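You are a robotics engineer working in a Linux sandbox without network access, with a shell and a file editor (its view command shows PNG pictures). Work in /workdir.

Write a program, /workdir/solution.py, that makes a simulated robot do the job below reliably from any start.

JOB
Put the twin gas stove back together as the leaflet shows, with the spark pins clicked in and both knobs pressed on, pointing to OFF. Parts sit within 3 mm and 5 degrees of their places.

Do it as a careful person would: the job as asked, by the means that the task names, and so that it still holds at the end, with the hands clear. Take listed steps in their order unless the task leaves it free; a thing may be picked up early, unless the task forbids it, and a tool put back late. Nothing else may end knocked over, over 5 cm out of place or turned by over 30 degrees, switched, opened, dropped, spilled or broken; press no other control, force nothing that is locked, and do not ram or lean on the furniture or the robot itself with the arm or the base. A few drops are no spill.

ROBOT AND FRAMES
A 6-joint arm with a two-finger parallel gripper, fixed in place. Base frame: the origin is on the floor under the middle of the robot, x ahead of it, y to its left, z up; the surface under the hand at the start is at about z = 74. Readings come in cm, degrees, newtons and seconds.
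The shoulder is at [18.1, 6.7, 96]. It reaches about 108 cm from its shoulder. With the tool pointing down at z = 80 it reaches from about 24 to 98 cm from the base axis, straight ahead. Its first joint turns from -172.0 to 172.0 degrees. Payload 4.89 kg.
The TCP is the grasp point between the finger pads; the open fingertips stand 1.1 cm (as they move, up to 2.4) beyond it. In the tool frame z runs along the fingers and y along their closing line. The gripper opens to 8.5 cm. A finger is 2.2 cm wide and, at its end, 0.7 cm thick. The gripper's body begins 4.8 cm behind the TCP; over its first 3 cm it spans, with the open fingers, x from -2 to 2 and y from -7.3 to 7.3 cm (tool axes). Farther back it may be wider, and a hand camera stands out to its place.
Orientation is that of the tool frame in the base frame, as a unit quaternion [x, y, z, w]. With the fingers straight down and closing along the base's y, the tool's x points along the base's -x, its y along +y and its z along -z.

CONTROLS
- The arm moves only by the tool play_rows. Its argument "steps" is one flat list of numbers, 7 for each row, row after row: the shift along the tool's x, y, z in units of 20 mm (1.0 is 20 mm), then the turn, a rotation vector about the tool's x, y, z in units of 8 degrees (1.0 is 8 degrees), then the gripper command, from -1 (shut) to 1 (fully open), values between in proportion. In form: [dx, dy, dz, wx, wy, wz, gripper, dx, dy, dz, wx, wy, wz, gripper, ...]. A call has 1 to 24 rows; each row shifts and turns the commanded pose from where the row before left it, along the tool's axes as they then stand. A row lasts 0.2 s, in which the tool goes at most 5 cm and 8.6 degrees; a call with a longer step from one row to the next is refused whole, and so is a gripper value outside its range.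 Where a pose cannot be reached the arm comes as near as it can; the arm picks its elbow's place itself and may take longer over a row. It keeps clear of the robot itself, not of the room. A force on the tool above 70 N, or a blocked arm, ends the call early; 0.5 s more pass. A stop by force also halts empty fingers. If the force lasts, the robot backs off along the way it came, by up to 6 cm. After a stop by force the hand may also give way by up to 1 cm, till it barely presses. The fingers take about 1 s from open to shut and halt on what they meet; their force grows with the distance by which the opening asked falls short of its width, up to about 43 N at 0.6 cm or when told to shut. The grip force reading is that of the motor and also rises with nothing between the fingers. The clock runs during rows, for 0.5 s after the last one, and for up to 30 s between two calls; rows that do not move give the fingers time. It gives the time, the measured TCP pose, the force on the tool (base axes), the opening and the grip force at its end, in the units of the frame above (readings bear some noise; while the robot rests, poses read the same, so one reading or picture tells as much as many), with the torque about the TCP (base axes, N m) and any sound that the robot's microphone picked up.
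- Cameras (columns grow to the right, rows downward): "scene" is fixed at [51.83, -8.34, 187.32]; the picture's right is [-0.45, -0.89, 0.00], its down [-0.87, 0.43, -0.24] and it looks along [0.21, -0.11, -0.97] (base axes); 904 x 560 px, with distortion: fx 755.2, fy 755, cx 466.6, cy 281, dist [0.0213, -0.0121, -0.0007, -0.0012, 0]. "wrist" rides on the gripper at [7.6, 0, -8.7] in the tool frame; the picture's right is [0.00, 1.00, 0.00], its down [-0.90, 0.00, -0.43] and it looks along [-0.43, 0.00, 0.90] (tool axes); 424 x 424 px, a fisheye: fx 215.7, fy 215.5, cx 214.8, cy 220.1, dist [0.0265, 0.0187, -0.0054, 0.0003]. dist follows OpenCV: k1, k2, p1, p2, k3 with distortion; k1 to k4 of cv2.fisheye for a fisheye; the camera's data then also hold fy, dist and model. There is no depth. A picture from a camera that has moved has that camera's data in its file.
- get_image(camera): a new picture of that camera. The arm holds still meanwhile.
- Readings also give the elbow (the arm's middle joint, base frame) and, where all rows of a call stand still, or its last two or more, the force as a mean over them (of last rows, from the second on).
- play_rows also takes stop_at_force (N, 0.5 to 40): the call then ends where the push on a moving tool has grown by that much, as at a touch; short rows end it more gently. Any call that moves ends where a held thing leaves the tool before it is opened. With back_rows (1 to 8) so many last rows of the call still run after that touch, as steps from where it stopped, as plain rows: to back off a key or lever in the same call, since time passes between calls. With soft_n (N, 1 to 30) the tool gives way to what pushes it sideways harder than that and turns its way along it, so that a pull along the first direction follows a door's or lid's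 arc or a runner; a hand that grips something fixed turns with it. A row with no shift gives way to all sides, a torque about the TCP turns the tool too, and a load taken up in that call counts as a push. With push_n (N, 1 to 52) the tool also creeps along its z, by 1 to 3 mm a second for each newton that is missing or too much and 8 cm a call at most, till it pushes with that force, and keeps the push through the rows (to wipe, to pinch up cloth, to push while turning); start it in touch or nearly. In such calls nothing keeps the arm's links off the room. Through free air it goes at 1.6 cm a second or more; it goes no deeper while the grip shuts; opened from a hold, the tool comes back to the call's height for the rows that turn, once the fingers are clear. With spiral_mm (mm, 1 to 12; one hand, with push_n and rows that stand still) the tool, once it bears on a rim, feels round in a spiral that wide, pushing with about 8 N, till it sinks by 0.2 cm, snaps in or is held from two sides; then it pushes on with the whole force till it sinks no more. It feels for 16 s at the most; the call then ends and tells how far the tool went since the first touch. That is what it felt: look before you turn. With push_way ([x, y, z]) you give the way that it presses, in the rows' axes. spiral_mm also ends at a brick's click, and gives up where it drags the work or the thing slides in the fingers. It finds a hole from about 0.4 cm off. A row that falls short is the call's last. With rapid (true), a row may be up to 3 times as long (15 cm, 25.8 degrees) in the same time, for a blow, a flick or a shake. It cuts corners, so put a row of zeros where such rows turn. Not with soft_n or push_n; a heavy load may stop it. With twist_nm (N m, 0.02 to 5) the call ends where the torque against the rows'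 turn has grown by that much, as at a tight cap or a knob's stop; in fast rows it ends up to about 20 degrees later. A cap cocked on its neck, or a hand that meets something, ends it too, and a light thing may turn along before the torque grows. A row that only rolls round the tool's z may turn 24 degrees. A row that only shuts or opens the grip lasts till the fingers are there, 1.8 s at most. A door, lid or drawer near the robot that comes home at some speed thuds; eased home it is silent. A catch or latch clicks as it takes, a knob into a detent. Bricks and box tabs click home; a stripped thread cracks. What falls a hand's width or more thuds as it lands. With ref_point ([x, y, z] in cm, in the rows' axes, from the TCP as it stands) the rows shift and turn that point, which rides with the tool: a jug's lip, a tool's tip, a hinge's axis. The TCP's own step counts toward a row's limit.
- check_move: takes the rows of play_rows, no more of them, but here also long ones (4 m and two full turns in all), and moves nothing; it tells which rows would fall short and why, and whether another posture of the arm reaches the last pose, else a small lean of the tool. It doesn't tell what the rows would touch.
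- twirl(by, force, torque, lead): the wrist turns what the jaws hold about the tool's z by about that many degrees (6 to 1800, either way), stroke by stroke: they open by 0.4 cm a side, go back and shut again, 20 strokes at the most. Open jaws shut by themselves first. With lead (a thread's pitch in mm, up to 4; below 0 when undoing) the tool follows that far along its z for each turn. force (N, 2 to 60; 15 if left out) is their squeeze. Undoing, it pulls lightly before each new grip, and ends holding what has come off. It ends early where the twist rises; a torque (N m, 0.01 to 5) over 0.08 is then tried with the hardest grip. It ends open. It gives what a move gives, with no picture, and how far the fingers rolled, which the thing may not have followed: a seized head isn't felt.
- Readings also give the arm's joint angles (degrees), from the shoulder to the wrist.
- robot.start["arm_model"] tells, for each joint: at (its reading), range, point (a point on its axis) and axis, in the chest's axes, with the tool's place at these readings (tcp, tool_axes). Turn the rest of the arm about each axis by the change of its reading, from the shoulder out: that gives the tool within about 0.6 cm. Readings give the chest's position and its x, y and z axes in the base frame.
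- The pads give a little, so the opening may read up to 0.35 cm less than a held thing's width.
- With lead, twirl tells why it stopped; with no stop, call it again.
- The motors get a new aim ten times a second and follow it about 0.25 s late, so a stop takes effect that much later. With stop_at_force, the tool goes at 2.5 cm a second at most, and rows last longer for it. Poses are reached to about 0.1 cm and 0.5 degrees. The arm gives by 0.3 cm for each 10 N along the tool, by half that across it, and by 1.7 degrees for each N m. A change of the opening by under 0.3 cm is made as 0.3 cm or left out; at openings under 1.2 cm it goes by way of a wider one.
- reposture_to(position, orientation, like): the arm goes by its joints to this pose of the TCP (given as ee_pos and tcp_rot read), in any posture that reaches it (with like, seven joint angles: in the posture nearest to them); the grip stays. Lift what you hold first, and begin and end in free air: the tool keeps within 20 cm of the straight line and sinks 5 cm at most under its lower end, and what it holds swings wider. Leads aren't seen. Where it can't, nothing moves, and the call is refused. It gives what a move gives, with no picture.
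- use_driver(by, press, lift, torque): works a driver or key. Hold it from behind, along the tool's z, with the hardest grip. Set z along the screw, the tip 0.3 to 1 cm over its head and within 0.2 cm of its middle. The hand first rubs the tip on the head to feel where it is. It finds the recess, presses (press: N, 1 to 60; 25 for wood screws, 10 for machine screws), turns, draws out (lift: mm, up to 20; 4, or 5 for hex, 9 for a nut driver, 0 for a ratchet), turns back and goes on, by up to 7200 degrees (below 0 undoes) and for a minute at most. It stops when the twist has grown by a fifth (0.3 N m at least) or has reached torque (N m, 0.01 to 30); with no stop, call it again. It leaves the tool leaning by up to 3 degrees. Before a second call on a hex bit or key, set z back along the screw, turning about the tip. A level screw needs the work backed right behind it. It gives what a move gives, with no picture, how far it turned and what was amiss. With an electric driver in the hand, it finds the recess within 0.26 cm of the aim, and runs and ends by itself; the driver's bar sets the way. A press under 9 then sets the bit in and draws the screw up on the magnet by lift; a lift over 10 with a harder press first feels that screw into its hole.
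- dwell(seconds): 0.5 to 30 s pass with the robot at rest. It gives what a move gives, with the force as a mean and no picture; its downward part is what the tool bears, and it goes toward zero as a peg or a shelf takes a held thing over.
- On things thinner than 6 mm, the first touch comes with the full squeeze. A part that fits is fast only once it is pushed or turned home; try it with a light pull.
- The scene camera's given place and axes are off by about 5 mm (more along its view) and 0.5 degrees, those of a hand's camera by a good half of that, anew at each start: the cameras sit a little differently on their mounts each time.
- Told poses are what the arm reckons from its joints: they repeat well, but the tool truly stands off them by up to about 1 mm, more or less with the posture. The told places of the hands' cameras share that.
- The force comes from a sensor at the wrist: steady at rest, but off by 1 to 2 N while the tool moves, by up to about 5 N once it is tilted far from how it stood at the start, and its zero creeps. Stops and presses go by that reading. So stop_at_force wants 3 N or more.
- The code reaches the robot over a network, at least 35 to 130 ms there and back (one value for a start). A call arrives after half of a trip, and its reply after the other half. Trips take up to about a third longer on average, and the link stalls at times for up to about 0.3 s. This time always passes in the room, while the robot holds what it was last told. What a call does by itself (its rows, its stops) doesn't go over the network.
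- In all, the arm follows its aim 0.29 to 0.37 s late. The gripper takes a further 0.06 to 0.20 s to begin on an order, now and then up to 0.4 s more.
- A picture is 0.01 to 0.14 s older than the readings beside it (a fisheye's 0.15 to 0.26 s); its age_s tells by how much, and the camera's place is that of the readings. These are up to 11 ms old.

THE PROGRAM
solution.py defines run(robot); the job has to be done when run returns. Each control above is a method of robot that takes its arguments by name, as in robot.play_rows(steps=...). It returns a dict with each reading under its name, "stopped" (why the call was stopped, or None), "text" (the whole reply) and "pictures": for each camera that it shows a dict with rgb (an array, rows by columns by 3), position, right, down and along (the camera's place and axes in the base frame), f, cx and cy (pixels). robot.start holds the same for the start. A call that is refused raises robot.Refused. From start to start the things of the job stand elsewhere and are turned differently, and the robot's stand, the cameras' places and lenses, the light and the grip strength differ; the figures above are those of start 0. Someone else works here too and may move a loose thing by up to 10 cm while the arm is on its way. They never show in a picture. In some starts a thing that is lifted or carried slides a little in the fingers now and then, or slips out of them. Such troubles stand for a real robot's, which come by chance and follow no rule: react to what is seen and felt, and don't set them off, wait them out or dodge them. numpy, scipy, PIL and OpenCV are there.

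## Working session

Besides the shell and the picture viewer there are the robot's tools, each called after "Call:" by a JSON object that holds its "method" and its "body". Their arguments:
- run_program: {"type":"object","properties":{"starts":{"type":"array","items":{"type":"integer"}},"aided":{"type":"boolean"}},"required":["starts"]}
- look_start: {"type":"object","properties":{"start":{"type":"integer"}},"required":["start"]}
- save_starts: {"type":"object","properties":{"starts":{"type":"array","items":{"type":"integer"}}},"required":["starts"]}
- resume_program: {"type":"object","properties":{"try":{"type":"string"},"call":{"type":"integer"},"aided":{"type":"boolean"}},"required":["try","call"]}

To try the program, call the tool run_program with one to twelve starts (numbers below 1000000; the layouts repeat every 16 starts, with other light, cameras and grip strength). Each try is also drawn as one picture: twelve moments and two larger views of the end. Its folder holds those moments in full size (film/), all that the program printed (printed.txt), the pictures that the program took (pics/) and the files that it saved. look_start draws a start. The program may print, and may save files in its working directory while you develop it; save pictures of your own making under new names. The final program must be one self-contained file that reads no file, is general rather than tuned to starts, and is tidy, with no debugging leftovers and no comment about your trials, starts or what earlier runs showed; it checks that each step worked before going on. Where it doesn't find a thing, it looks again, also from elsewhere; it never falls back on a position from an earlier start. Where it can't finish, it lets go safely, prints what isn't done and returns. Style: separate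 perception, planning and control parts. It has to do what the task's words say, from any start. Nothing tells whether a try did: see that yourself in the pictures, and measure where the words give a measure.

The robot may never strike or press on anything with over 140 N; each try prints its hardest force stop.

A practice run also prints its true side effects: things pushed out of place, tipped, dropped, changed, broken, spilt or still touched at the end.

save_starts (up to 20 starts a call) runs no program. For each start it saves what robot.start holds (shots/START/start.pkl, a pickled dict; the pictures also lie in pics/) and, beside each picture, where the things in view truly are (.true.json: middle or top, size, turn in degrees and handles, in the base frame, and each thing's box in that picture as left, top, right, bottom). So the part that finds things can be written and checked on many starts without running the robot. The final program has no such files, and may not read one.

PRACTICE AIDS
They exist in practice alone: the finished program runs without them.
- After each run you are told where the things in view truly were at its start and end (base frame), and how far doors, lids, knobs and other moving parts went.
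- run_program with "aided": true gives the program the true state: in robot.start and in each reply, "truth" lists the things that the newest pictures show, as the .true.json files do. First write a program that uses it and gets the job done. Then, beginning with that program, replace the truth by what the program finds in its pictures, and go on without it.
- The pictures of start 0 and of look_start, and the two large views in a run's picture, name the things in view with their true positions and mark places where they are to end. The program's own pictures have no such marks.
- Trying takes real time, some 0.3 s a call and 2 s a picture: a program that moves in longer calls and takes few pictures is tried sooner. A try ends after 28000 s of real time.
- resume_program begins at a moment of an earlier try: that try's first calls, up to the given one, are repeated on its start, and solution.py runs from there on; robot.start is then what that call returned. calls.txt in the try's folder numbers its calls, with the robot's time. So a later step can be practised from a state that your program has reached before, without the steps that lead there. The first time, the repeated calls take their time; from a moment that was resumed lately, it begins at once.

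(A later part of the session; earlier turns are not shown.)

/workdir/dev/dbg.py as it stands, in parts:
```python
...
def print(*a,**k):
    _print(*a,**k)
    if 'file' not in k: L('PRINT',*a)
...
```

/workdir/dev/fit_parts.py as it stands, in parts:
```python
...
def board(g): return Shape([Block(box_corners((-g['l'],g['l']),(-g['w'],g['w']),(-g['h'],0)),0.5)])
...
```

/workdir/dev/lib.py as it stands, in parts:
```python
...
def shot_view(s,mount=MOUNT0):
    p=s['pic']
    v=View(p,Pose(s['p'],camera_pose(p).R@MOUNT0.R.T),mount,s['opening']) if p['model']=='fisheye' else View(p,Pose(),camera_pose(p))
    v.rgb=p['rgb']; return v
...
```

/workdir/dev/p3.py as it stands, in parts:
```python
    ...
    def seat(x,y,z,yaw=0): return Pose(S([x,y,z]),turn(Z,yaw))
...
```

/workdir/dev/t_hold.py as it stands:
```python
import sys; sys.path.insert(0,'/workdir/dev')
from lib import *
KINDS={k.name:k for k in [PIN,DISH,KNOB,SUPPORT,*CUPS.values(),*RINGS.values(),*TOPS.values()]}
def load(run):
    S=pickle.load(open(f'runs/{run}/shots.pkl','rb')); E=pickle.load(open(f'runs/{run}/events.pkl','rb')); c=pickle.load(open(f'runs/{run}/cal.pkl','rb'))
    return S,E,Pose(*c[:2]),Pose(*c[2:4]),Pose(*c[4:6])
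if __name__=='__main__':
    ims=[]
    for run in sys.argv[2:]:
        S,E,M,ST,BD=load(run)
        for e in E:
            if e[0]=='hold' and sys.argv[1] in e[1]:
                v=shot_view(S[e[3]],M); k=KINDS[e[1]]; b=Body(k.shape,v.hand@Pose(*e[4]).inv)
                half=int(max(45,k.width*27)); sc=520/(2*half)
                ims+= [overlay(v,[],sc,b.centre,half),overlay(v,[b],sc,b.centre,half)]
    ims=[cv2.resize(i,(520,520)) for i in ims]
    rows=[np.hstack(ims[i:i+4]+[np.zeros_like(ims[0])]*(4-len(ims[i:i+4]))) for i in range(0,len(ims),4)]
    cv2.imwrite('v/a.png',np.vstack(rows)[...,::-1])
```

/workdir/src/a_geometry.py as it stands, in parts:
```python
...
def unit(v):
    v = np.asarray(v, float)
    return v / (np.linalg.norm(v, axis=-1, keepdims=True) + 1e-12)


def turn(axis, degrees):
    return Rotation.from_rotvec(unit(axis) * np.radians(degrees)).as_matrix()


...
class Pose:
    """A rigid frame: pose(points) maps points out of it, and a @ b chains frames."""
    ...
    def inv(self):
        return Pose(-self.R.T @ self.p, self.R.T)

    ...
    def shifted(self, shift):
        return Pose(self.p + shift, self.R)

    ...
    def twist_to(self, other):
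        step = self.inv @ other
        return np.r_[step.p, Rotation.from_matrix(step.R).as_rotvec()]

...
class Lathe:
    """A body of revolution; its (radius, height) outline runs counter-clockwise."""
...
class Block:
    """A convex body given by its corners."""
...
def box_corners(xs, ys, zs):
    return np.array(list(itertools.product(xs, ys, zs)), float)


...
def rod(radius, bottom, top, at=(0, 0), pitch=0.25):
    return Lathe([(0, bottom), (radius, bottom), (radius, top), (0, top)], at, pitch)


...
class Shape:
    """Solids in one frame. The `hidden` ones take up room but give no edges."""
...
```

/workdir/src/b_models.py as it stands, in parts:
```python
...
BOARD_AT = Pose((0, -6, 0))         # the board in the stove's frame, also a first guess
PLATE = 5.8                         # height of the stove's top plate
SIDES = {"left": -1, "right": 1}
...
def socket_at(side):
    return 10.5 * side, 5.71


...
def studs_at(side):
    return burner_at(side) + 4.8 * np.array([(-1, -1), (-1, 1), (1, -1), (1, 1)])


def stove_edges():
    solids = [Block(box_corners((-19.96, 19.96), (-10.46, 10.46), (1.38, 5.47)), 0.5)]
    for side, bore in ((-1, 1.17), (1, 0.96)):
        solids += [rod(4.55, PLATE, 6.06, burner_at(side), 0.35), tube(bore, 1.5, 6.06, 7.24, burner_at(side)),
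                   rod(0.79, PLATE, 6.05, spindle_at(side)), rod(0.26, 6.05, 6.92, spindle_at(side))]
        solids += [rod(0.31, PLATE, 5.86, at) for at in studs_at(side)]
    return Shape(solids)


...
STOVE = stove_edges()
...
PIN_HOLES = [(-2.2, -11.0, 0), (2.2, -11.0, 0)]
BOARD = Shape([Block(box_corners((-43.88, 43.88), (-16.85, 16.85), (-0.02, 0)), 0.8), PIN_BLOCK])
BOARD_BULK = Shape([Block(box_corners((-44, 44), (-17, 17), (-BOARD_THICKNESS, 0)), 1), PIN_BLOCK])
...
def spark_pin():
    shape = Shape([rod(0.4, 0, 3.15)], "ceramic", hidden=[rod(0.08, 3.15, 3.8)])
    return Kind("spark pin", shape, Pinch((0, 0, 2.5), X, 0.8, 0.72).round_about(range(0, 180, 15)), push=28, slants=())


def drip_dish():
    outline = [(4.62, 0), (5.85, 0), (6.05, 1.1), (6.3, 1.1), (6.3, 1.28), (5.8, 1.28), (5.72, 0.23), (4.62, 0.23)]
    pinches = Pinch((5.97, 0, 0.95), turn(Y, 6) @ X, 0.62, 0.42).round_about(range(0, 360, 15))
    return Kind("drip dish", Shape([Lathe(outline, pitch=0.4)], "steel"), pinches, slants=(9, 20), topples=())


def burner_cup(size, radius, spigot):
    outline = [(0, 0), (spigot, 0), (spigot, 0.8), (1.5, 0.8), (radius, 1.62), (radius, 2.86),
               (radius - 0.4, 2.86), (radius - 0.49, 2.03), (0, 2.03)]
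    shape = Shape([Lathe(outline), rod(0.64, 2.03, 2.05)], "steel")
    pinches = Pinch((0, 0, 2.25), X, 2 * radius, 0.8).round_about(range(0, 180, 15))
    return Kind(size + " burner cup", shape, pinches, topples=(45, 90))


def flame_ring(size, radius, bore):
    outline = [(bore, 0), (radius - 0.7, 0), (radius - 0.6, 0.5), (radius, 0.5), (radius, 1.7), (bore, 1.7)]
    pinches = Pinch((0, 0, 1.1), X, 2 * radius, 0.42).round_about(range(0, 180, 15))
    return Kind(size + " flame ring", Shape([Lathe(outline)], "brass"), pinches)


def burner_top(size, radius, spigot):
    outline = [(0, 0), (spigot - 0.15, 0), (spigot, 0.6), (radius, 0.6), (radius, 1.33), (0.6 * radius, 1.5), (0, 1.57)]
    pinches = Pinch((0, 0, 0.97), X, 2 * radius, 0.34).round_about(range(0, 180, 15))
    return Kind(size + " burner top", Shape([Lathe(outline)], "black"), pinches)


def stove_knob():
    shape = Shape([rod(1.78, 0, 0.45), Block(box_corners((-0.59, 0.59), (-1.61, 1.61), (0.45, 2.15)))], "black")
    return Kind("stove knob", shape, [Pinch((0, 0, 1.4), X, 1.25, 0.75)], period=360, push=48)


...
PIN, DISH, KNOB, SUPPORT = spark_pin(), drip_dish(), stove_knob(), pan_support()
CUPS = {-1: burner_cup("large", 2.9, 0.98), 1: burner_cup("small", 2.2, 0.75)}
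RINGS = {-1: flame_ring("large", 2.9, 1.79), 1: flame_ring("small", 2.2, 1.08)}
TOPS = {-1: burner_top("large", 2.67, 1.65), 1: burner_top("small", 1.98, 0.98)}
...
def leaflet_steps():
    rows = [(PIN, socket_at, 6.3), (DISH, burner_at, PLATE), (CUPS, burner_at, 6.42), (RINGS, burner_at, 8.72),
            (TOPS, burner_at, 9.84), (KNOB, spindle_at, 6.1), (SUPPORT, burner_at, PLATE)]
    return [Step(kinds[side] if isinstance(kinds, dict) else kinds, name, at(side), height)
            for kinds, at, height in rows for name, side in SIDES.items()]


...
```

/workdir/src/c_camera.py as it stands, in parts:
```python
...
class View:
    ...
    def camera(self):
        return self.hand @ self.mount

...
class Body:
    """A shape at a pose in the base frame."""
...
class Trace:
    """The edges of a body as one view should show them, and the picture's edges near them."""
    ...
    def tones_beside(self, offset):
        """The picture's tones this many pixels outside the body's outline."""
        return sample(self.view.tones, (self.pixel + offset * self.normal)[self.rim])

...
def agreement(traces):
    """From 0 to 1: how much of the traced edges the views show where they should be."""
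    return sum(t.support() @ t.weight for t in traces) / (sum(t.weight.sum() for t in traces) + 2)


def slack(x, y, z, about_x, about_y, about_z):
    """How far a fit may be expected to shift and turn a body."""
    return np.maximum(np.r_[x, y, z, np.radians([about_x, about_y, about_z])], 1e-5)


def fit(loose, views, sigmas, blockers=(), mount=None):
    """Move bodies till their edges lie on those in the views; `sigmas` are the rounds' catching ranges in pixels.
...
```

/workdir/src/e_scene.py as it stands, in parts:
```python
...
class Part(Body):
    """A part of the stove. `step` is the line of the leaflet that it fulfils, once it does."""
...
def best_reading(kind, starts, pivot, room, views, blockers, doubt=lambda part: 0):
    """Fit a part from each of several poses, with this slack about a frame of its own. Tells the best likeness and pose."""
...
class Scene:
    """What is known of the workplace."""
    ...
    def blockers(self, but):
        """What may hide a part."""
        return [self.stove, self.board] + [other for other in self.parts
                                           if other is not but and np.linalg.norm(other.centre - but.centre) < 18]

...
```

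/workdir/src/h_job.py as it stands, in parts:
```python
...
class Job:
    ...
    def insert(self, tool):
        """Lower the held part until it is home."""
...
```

```bash
cd /workdir; cat > dev/t_model.py <<'E'
import sys; sys.path.insert(0,'/workdir/dev')
from t_hold import *
from scipy.optimize import minimize
def truth_scene(s,ST,BD):
    out=[]
    for t in s['truth']:
        if t['name'] in KINDS:
            k=KINDS[t['name']]; R=turn(Z,t['yaw']); c=np.array(t['centre'],float)
            h=k.shape.points[:,2].max()
            p=Part(k,Pose(c-h/2*Z,R)); p.t=t
            out.append(p)
    return out
def dataset(word,runs,far=24,most=70):
    D=[]
    for run in runs:
        S,E,M,ST,BD=load(run); inhand={e[3]:e for e in E if e[0] in('hold','gripped')}
        for i,s in enumerate(S):
            P=truth_scene(s,ST,BD); v=None
            for p in P:
                if word not in p.kind.name or p.t['tilt']>0: continue
                z=p.pose.p[2]-75.1
                levels=np.array([0,-1.1]+[st.seat.p[2] for st in leaflet_steps() if st.kind is p.kind])
                held=i in inhand and inhand[i][1]==p.kind.name and np.linalg.norm(p.centre-s['p'])<8
                if np.abs(levels-z).min()<0.15: p.pose.p[2]=ST.p[2]+levels[np.abs(levels-z).argmin()]
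                elif not held: continue
                v=v or shot_view(s,M)
                B=[Body(STOVE,ST)]+[q for q in P if q is not p and np.linalg.norm(q.centre-p.centre)<12]
                d=np.linalg.norm(v.camera.p-p.centre)
                if d<far and unit(v.camera.inv(p.centre))[2]>0.6 and Trace(p,v,B).in_sight>(0.3 if held else 0.7): D.append((p,v,B,d))
    D.sort(key=lambda r:r[3]); idx=(np.linspace(0,1,min(most,len(D)))**1.5*(len(D)-1)).astype(int)
    return [D[i] for i in np.unique(idx)]
def optimise(D,make,x0,rounds=2):
    x=np.array(x0,float)
    def bodies(x):
        sh={}
        for p,v,B,d in D:
            if p.kind.name not in sh: sh[p.kind.name]=make(p.kind.name,x)
        return [Body(sh[p.kind.name],p.pose) for p,v,B,d in D]
    def score(x): return np.mean([agreement([Trace(b,v,B)]) for b,(p,v,B,d) in zip(bodies(x),D)])
    for r in range(rounds):
        for b,(p,v,B,d) in zip(bodies(x),D):
            fit([(b,Pose(b.pose.p),slack(.06,.06,.02,0,0,1*bool(p.kind.period)))],[v],(1.2,.8),B); p.pose=b.pose
        best=score(x); print('round',r,f'{best:.3f}',x,flush=True)
        for step in (.08,.03):
            for k in range(len(x)):
                for sg in (1,-1):
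                    moved=False
                    while True:
                        y=x.copy(); y[k]+=sg*step
                        try: sc=score(y)
                        except Exception as e: sc=0
                        if sc>best+2e-4: x,best,moved=y,sc,True
                        else: break
                    if moved: break
    print('final',f'{best:.3f}',x,flush=True); return x
RUNS=[r[5:] for r in sorted(glob.glob('runs/01[34]_*'))]
if __name__=='__main__':
    what=sys.argv[1]
    D=dataset(what,RUNS); print(len(D),'pictures; old',np.mean([agreement([Trace(p,v,B)]) for p,v,B,d in D]))
    if what=='ring':
        def mk(n,x):
            r,b=(2.9,1.79) if 'large' in n else (2.2,1.08); b+=x[0]
            return Shape([Lathe([(b,x[1]),(r-.7,x[1]),(r-.6,x[2]),(r+x[3],x[2]),(r+x[4],x[5]),(b,x[6])])],'brass')
        optimise(D,mk,[0,0,.5,-.15,-.05,1.65,1.68])
        def mk(n,x):
            r,b=(2.9,1.79) if 'large' in n else (2.2,1.08); b+=x[0]
            return Shape([Lathe([(b,x[1]),(r-.7,x[1]),(r-.6,x[2]),(r+x[3],x[2]),(r+x[4],x[5]),(r+x[7],x[6]),(b,x[6])])],'brass')
        optimise(D,mk,[0,0,.5,-.15,0,1.5,1.7,-.2])
    if what=='top':
        def mk(n,x):
            r,s=(2.67,1.65) if 'large' in n else (1.98,.98)
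            return Shape([Lathe([(0,0),(s-.15,0),(s,x[0]),(r+x[1],x[0]),(r+x[2],x[3]),(.6*r,x[4]),(0,1.57)])],'black')
        optimise(D,mk,[.6,0,0,1.25,1.5])
        def mk(n,x):
            r,s=(2.67,1.65) if 'large' in n else (1.98,.98)
            return Shape([Lathe([(0,0),(s-.15,0),(s,x[0]),(r+x[1],x[0]),(r+x[2],x[3]),(r+x[5],x[6]),(.6*r,x[4]),(0,1.57)])],'black')
        optimise(D,mk,[.6,0,0,1.1,1.5,-.3,1.33])
    if what=='cup':
        def mk(n,x):
            r,s=(2.9,.98) if 'large' in n else (2.2,.75)
            return Shape([Lathe([(0,0),(s,0),(s,.8),(1.5,.8),(r+x[0],x[1]),(r+x[2],x[3]),(r+x[4],x[5]),(r+x[6],x[7]),(0,x[7])]),rod(x[8],x[7],x[7]+.02)],'steel')
        optimise(D,mk,[0,1.62,0,2.86,-.4,2.86,-.49,2.03,.64])
    if what=='knob':
        def mk(n,x): return Shape([Lathe([(0,0),(x[0],0),(x[1],x[2]),(0,x[2])]),Block(np.vstack([box_corners((-x[3],x[3]),(-x[4],x[4]),(x[2],)),box_corners((-x[3],x[3]),(-x[4],x[4]),(x[5],))]))],'black')
        optimise(D,mk,[1.78,1.78,.45,.59,1.61,2.15])
    if what=='pin':
        def mk(n,x): return Shape([rod(x[0],x[2],x[1])],'ceramic')
        optimise(D,mk,[.4,3.15,0])
    if what=='dish':
        def mk(n,x): return Shape([Lathe([(x[0],0),(x[1],0),(x[2],1.1),(x[3],1.1),(x[3],x[4]),(x[5],x[4]),(x[6],x[7]),(x[0],x[7])],pitch=.4)],'steel')
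        optimise(D,mk,[4.62,5.85,6.05,6.3,1.28,5.8,5.72,.23])
E
(for w in ring cup pin; do echo $w; python dev/t_model.py $w; done > v/m1.txt 2>&1 &  for w in top knob dish; do echo $w; python dev/t_model.py $w; done > v/m2.txt 2>&1; wait); cat v/m1.txt v/m2.txt
```

```text
ring
67 pictures; old 0.5452949592139963
round 0 0.724 [ 0.    0.    0.5  -0.15 -0.05  1.65  1.68]
round 1 0.744 [ 0.03 -0.03  0.42 -0.15 -0.05  1.65  1.73]
final 0.745 [ 0.03 -0.03  0.42 -0.15 -0.05  1.65  1.76]
round 0 0.609 [ 0.    0.    0.5  -0.15  0.    1.5   1.7  -0.2 ]
round 1 0.740 [ 0.03 -0.08  0.34 -0.15 -0.03  1.55  1.7  -0.12]
final 0.740 [ 0.03 -0.08  0.34 -0.15 -0.03  1.55  1.7  -0.12]
cup
63 pictures; old 0.55830087275649
round 0 0.655 [ 0.    1.62  0.    2.86 -0.4   2.86 -0.49  2.03  0.64]
round 1 0.667 [ 0.    1.65  0.    2.83 -0.4   2.89 -0.46  2.    0.64]
final 0.667 [ 0.    1.65  0.    2.83 -0.4   2.89 -0.46  2.    0.64]
pin
58 pictures; old 0.41794031387483305
round 0 0.482 [0.4  3.15 0.  ]
round 1 0.604 [0.37 3.1  1.33]
final 0.604 [0.37 3.1  1.33]
top
68 pictures; old 0.5697121675179747
round 0 0.696 [0.6  0.   0.   1.25 1.5 ]
round 1 0.700 [0.6  0.   0.   1.25 1.5 ]
final 0.700 [0.6  0.   0.   1.25 1.5 ]
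round 0 0.625 [ 0.6   0.    0.    1.1   1.5  -0.3   1.33]
round 1 0.694 [ 0.55  0.03  0.    1.18  1.5  -0.3   1.33]
final 0.694 [ 0.55  0.03  0.    1.18  1.5  -0.3   1.33]
knob
68 pictures; old 0.580169469024152
round 0 0.679 [1.78 1.78 0.45 0.59 1.61 2.15]
round 1 0.688 [1.78 1.78 0.45 0.59 1.61 2.1 ]
final 0.690 [1.78 1.78 0.42 0.56 1.61 2.1 ]
dish
66 pictures; old 0.5607142050056956
round 0 0.638 [4.62 5.85 6.05 6.3  1.28 5.8  5.72 0.23]
round 1 0.674 [4.57 5.85 6.05 6.3  1.28 5.8  5.8  0.23]
final 0.674 [4.57 5.85 6.05 6.3  1.28 5.8  5.8  0.23]
```

```bash
cd /workdir; python - <<'E'
p='src/b_models.py'; s=open(p).read()
def rep(a,b):
    global s
    assert s.count(a)==1,a; s=s.replace(a,b)
rep("""        solids += [rod(0.31, PLATE, 5.86, at) for at in studs_at(side)]
    return Shape(solids)""","""        solids += [rod(0.31, PLATE, 5.86, at) for at in studs_at(side)]
    return Shape(solids, hidden=[rod(0.68, PLATE, 7.2, socket_at(side)) for side in SIDES.values()])""")
rep("(-16.85, 16.85), (-0.02, 0))","(-16.85, 16.85), (-0.06, -0.04))")
rep("rod(0.4, 0, 3.15)], \"ceramic\", hidden=[rod(0.08, 3.15, 3.8)]","rod(0.38, 0, 3.1)], \"ceramic\", hidden=[rod(0.08, 3.1, 3.8)]")
rep("[(4.62, 0), (5.85, 0), (6.05, 1.1), (6.3, 1.1), (6.3, 1.28), (5.8, 1.28), (5.72, 0.23), (4.62, 0.23)]","[(4.57, 0), (5.85, 0), (6.05, 1.1), (6.3, 1.1), (6.3, 1.28), (5.8, 1.28), (5.79, 0.23), (4.57, 0.23)]")
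rep("""(radius, 1.62), (radius, 2.86),
               (radius - 0.4, 2.86), (radius - 0.49, 2.03), (0, 2.03)]
    shape = Shape([Lathe(outline), rod(0.64, 2.03, 2.05)], "steel")""","""(radius, 1.65), (radius, 2.83),
               (radius - 0.4, 2.89), (radius - 0.46, 2), (0, 2)]
    shape = Shape([Lathe(outline), rod(0.64, 2, 2.02)], "steel")""")
rep("[(bore, 0), (radius - 0.7, 0), (radius - 0.6, 0.5), (radius, 0.5), (radius, 1.7), (bore, 1.7)]","[(bore, 0), (radius - 0.7, 0), (radius - 0.6, 0.45), (radius - 0.15, 0.45), (radius - 0.05, 1.65), (bore, 1.72)]")
rep("flame_ring(\"large\", 2.9, 1.79), 1: flame_ring(\"small\", 2.2, 1.08)","flame_ring(\"large\", 2.9, 1.82), 1: flame_ring(\"small\", 2.2, 1.11)")
rep("(radius, 1.33), (0.6","(radius, 1.25), (0.6")
rep("rod(1.78, 0, 0.45), Block(box_corners((-0.59, 0.59), (-1.61, 1.61), (0.45, 2.15)))","rod(1.78, 0, 0.43), Block(box_corners((-0.57, 0.57), (-1.61, 1.61), (0.43, 2.1)))")
open(p,'w').write(s)
E
cat > dev/t_checks.py <<'E'
import sys; sys.path.insert(0,'/workdir/dev')
from t_model import *
rng=np.random.default_rng(0)
def scene_of(s,ST,BD):
    sc=Scene(ST); sc.board.pose=BD; sc.parts=truth_scene(s,ST,BD); return sc
R=collections.defaultdict(lambda:collections.defaultdict(list))
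for run in RUNS:
    S,E,M,ST,BD=load(run)
    for e in E:
        if e[0] not in('seated','hold'): continue
        k=KINDS[e[1]]; v=shot_view(S[e[3]],M); sc=scene_of(S[e[3]],ST,BD); nm=k.name.split()[-1]
        if e[0]=='seated':
            seat=Pose(*e[5]); me=Part(k,seat); near=min([p for p in sc.parts if p.kind is k],key=lambda p:np.linalg.norm(p.centre-me.centre)); sc.parts.remove(near); B=sc.blockers(me)
            def chk(P):
                s,Q=best_reading(k,[P],Pose(k.shape.centre),slack(.06,.06,.03,.3,.3,1*bool(k.period)),[v],B); return s,np.linalg.norm(Q(k.shape.centre)-P(k.shape.centre))
            s,d=chk(seat); R[nm]['true'].append(s); R[nm]['true d'].append(d)
            for lab,sh,tl in (('s.35',.35,0),('s.7',.7,0),('t6',0,6),('t12',0,12),('up.5',0,0)):
                w=turn(Z,rng.uniform(0,360))[:,0]; piv=Pose(-k.width*w*(k is not PIN))
                P=(seat@piv@Pose(R=turn(np.cross(Z,w),tl))@piv.inv).shifted(sh*w-.5*Z*(lab=='up.5'))
                s,d=chk(P); R[nm][lab].append(s*(d<.2))
        else:
            pv=Pose(e[5],e[4][1]); P=v.hand@Pose(*e[4]).inv
            if k.push: continue
            s0,Q=best_reading(k,[P],pv,slack(.05,.03,.05,.5,.5,.5),[v],[])
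            s1,Q=best_reading(k,[P],pv,slack(.3,.03,.3,3 if k is DISH else .5,5,1),[v],[]); tw=(P@pv).twist_to(Q@pv)
            R[nm]['hold0'].append(s0); R[nm]['gain'].append(s1-s0); R[nm]['hx'].append(tw[0]); R[nm]['hz'].append(tw[2]); R[nm]['htilt'].append(np.degrees(tw[4]))
for nm,d in R.items():
    print(nm,'; '.join(f'{l} {np.percentile(x,[0,50,100])}' for l,x in d.items()))
E
python dev/t_checks.py
```

```text
pin true [0.35 0.57 0.65]; true d [0.01 0.03 0.05]; s.35 [0.   0.38 0.59]; s.7 [0.17 0.22 0.42]; t6 [0.17 0.41 0.61]; t12 [0.11 0.22 0.48]; up.5 [0.33 0.51 0.74]
dish hold0 [0.59 0.67 0.74]; gain [-0.01 -0.    0.01]; hx [-0.1  -0.01  0.12]; hz [0.03 0.13 0.31]; htilt [-0.77 -0.4  -0.15]; true [0.42 0.61 0.67]; true d [0.03 0.07 0.39]; s.35 [0.   0.   0.53]; s.7 [0.   0.   0.29]; t6 [0.   0.   0.52]; t12 [0.   0.   0.49]; up.5 [0.   0.49 0.53]
cup hold0 [0.56 0.67 0.71]; gain [-0.    0.    0.01]; hx [-0.12 -0.05  0.03]; hz [-0.08  0.04  0.12]; htilt [-1.52 -1.   -0.49]; true [0.56 0.67 0.73]; true d [0.02 0.05 0.09]; s.35 [0. 0. 0.]; s.7 [0.   0.28 0.37]; t6 [0.   0.   0.67]; t12 [0.   0.   0.47]; up.5 [0.   0.58 0.68]
ring hold0 [0.67 0.69 0.75]; gain [-0.08  0.02  0.05]; hx [-0.08  0.11  0.19]; hz [-0.3  -0.12  0.11]; htilt [-1.08 -0.4   0.97]; true [0.59 0.67 0.77]; true d [0.04 0.06 0.11]; s.35 [0. 0. 0.]; s.7 [0.   0.1  0.34]; t6 [0.   0.65 0.76]; t12 [0.   0.   0.53]; up.5 [0.   0.72 0.82]
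top hold0 [0.49 0.62 0.78]; gain [-0.06  0.01  0.04]; hx [-0.44  0.02  0.17]; hz [-0.19 -0.07  0.82]; htilt [-13.82  -0.16   1.95]; true [0.52 0.64 0.71]; true d [0.06 0.12 0.17]; s.35 [0.   0.   0.68]; s.7 [0.   0.   0.19]; t6 [0.   0.59 0.66]; t12 [0.   0.   0.54]; up.5 [0.32 0.44 0.63]
knob true [0.55 0.63 0.68]; true d [0.02 0.03 0.06]; s.35 [0. 0. 0.]; s.7 [0.   0.15 0.22]; t6 [0.53 0.6  0.65]; t12 [0.47 0.52 0.61]; up.5 [0.58 0.62 0.64]
support hold0 [0.77 0.8  0.83]; gain [-0.    0.    0.01]; hx [-0.09 -0.    0.09]; hz [-0.22 -0.12  0.  ]; htilt [-0.53  0.02  0.57]; true [0.8  0.86 0.87]; true d [0.04 0.07 0.13]; s.35 [0. 0. 0.]; s.7 [0. 0. 0.]; t6 [0. 0. 0.]; t12 [0.   0.   0.48]; up.5 [0.   0.   0.76]
```

```bash
cd /workdir; grep -h -A4 -E "====.*ptilt ([1-9][0-9]|[4-9]) " runs/01[34]_*/log.txt | grep -E "====|review|in hand" | cut -c12-170; grep -h "review" runs/01[34]_*/log.txt | awk '{for(i=1;i<=NF;i++) if($i=="d") {if ($(i-1)<0.45) print}}' | cut -c12-150
```

```text
] grasp ==== small burner top at [  1.56 -17.67   0.36] ptilt 42 lean 0 depth 0.34 open 6.2 tooltilt 42 roll 31 (2.8s)
]   review small burner top 0.47 d 9 moved [-0.36  0.35  0.  ]  truth-est [-0.05  0.4   0.02] tilt 40 yaw 31.0
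] grasp ==== stove knob at [ -8.93 -17.82   0.67] ptilt 29 lean 0 depth 0.75 open 3.5 tooltilt 29 roll -17 (0.1s)
]   review stove knob 0.73 d 9 moved [ 0.05 -0.04  0.  ]  truth-est [-0.09 -0.1   0.11] tilt 31 yaw -82.0
]   review stove knob 0.71 d 10 moved [ 0.01 -0.05  0.  ]  truth-est [ 0.02 -0.06  0.24] tilt 32 yaw 73.0
] grasp ==== stove knob at [-15.05 -17.74   0.65] ptilt 31 lean 0 depth 0.75 open 3.5 tooltilt 31 roll 13 (0.1s)
]   review stove knob 0.79 d 9 moved [ 0.   -0.03  0.  ]  truth-est [-0.01 -0.08  0.24] tilt 32 yaw 73.0
] grasp ==== pan support at [-38.81  15.28   2.85] ptilt 7 lean 25 depth 1.30 open 2.7 tooltilt 19 roll -13 (0.3s)
]   review pan support 0.83 d 12 moved [ 0.    0.02 -0.  ]  truth-est [ 0.04 -0.02  0.06] tilt 7 yaw -138.0
]       in hand [ 0.03  0.03 -0.03] tilt 7 exp 7 dyaw 0 w 0.51
] grasp ==== drip dish at [-42.21 -13.41   0.62] ptilt 10 lean 6 depth 0.42 open 2.8 tooltilt 4 roll 20 (1.4s)
]   review drip dish 0.71 d 11 moved [-0.02  0.   -0.  ]  truth-est [ 0.12  0.03 -0.04] tilt 10 yaw -141.0
]       in hand [ 0.1  -0.2   0.16] tilt 9 exp 10 dyaw -5 w 0.48
] grasp ==== large burner top at [ -9.43 -17.66   0.39] ptilt 31 lean 0 depth 0.34 open 7.5 tooltilt 31 roll 41 (2.4s)
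]   review large burner top 0.87 d 9 moved [0.01 0.01 0.  ]  truth-est [ 0.1  -0.08  0.09] tilt 31 yaw 157.0
]   review stove knob 0.69 d 12 moved [-0.05 -0.01  0.  ]  truth-est [0.02 0.05 0.16] tilt 0 yaw -45.0
]       in hand [ 0.1  -0.05 -0.11] tilt 31 exp 31 dyaw -68 w 5.4
] grasp ==== drip dish at [-45.   -12.48   0.6 ] ptilt 9 lean 6 depth 0.42 open 2.8 tooltilt 4 roll 28 (1.4s)
]   review drip dish 0.73 d 11 moved [-0.    0.06 -0.  ]  truth-est [-0.02  0.02 -0.09] tilt 9 yaw -57.0
]       in hand [-0.02 -0.14  0.14] tilt 9 exp 9 dyaw 79 w 0.64
] grasp ==== pan support at [-43.6   10.23   2.98] ptilt 7 lean 15 depth 1.30 open 2.7 tooltilt 12 roll 17 (0.3s)
]   review pan support 0.75 d 12 moved [ 0.05 -0.01  0.  ]  truth-est [ 0.03  0.06 -0.06] tilt 7 yaw -69.0
] grasp ==== pan support at [-44.16  19.57   2.63] ptilt 5 lean 25 depth 1.30 open 2.7 tooltilt 21 roll 20 (0.2s)
]   review pan support 0.84 d 13 moved [-0.01  0.02  0.  ]  truth-est [-0.01 -0.03 -0.02] tilt 5 yaw -75.0
]       in hand [-0.07 -0.03 -0.06] tilt 5 exp 5 dyaw 0 w 0.52
] grasp ==== drip dish at [-42.31 -13.71   0.63] ptilt 10 lean 6 depth 0.42 open 2.8 tooltilt 4 roll 22 (1.2s)
]   review drip dish 0.64 d 11 moved [-0.01  0.03 -0.  ]  truth-est [-0.04 -0.1  -0.15] tilt 9 yaw 124.0
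]       in hand [ 0.1  -0.02  0.14] tilt 9 exp 10 dyaw -99 w 0.59
] grasp ==== pan support at [-41.19  14.2    2.75] ptilt 6 lean 35 depth 1.30 open 2.7 tooltilt 30 roll -44 (0.3s)
]       in hand [ 0.06  0.01 -0.09] tilt 6 exp 6 dyaw 180 w 0.53
]   review stove knob 0.44 d 12 moved [0.02 0.02 0.  ]  truth-est [ 0.04 -0.02  0.24] tilt 32 yaw 73.0
]   review stove knob 0.40 d 9 moved [ 0.07 -0.   -0.  ]  truth-est [0.01 0.01 0.05] tilt 0 yaw 2.0
]   review stove knob 0.43 d 9 moved [ 0.02 -0.03  0.  ]  truth-est [-0.01 -0.01  0.07] tilt 0 yaw -49.0
]   review small burner top 0.41 d 18 moved [0.02 0.04 0.  ]  truth-est [0.03 0.02 0.06] tilt 0 yaw -12.0
]   review stove knob 0.42 d 9 moved [ 0.05 -0.02  0.  ]  truth-est [-0.02  0.    0.08] tilt 0 yaw 99.0
]   review small burner top 0.43 d 9 moved [0.02 0.01 0.  ]  truth-est [ 0.05 -0.01  0.14] tilt 0 yaw -27.0
]   review stove knob 0.38 d 11 moved [-0.06  0.04  0.  ]  truth-est [0.01 0.02 0.08] tilt 0 yaw 144.0
```

```bash
cd /workdir; cat > dev/t_col.py <<'E'
import sys; sys.path.insert(0,'/workdir/dev')
from t_model import *
for w in ('knob','top','support','pin','cup','dish','ring'):
    D=dataset(w,RUNS,far=28,most=150); R=[]
    for p,v,B,d in D:
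        B=B+[Body(BOARD,B[0].pose@BOARD_AT)]
        fit([(p,Pose(p.pose.p),slack(.08,.08,.02,0,0,1*bool(p.kind.period)))],[v],(1.5,.8),B)
        t=Trace(p,v,B); i,o=t.tones_beside(-2),t.tones_beside(2.5)
        if len(i)<4: continue
        med=np.median(v.tones[v.clear>0],axis=0)
        R.append([agreement([t]),np.median(o[:,0]-i[:,0]),np.median(i[:,0])-med[0],np.median(i[:,1:].sum(1)),np.median(i[:,1:].sum(1)-o[:,1:].sum(1))])
    R=np.array(R); print(w,len(R))
    for k,l in enumerate(('agree','out-in','in-med','chroma','chroma-out')): print('   ',l,np.percentile(R[:,k],[0,3,10,50,90,97,100]))
E
python dev/t_col.py
```

```text
knob 143
    agree [0.48 0.55 0.59 0.71 0.79 0.82 0.85]
    out-in [0.19 0.36 0.43 0.69 0.98 1.09 1.15]
    in-med [-1.8  -1.37 -1.23 -0.93 -0.53 -0.37 -0.24]
    chroma [-0.11 -0.08 -0.04  0.03  0.12  0.17  0.22]
    chroma-out [-0.15 -0.13 -0.04  0.02  0.05  0.06  0.08]
top 140
    agree [0.5  0.54 0.58 0.7  0.81 0.85 0.92]
    out-in [0.08 0.21 0.38 0.57 0.79 0.86 0.89]
    in-med [-1.25 -1.19 -1.15 -0.95 -0.7  -0.59 -0.45]
    chroma [-0.04 -0.03 -0.01  0.07  0.19  0.28  0.3 ]
    chroma-out [-0.36 -0.31 -0.14  0.02  0.08  0.1   0.12]
support 76
    agree [0.65 0.69 0.71 0.81 0.86 0.87 0.89]
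    out-in [0.42 0.44 0.49 0.74 0.87 0.91 0.93]
    in-med [-1.28 -1.23 -1.17 -1.04 -0.81 -0.77 -0.66]
    chroma [-0.07 -0.06 -0.02  0.02  0.12  0.16  0.18]
    chroma-out [-0.19 -0.12 -0.1  -0.01  0.04  0.04  0.07]
pin 81
    agree [0.36 0.41 0.51 0.62 0.69 0.72 0.76]
    out-in [-0.53 -0.5  -0.42 -0.18 -0.    0.1   0.25]
    in-med [-0.62 -0.42 -0.21  0.09  0.37  0.39  0.53]
    chroma [0.07 0.08 0.09 0.16 0.25 0.29 0.31]
    chroma-out [-0.43 -0.42 -0.41 -0.33  0.    0.06  0.09]
cup 131
    agree [0.5  0.55 0.57 0.67 0.77 0.8  0.84]
    out-in [-0.45 -0.39 -0.33 -0.21 -0.03  0.07  0.22]
    in-med [-0.71 -0.64 -0.53 -0.17  0.2   0.49  0.54]
    chroma [-0.06 -0.03 -0.02  0.06  0.15  0.22  0.24]
    chroma-out [-0.07 -0.02 -0.01  0.02  0.05  0.07  0.08]
dish 110
    agree [0.49 0.55 0.58 0.66 0.78 0.81 0.87]
    out-in [-0.39 -0.35 -0.24 -0.03  0.04  0.07  0.11]
    in-med [-0.51 -0.48 -0.45 -0.16  0.29  0.4   0.52]
    chroma [-0.02 -0.01  0.    0.1   0.18  0.26  0.27]
    chroma-out [-0.07 -0.01  0.    0.03  0.09  0.1   0.17]
ring 130
    agree [0.57 0.61 0.64 0.76 0.84 0.89 0.9 ]
    out-in [-0.78 -0.62 -0.44 -0.    0.26  0.4   0.5 ]
    in-med [-1.05 -0.98 -0.9  -0.5   0.34  0.47  0.65]
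    chroma [0.06 0.12 0.52 0.87 1.01 1.06 1.15]
    chroma-out [-0.14  0.06  0.34  0.69  0.82  0.87  0.89]
```

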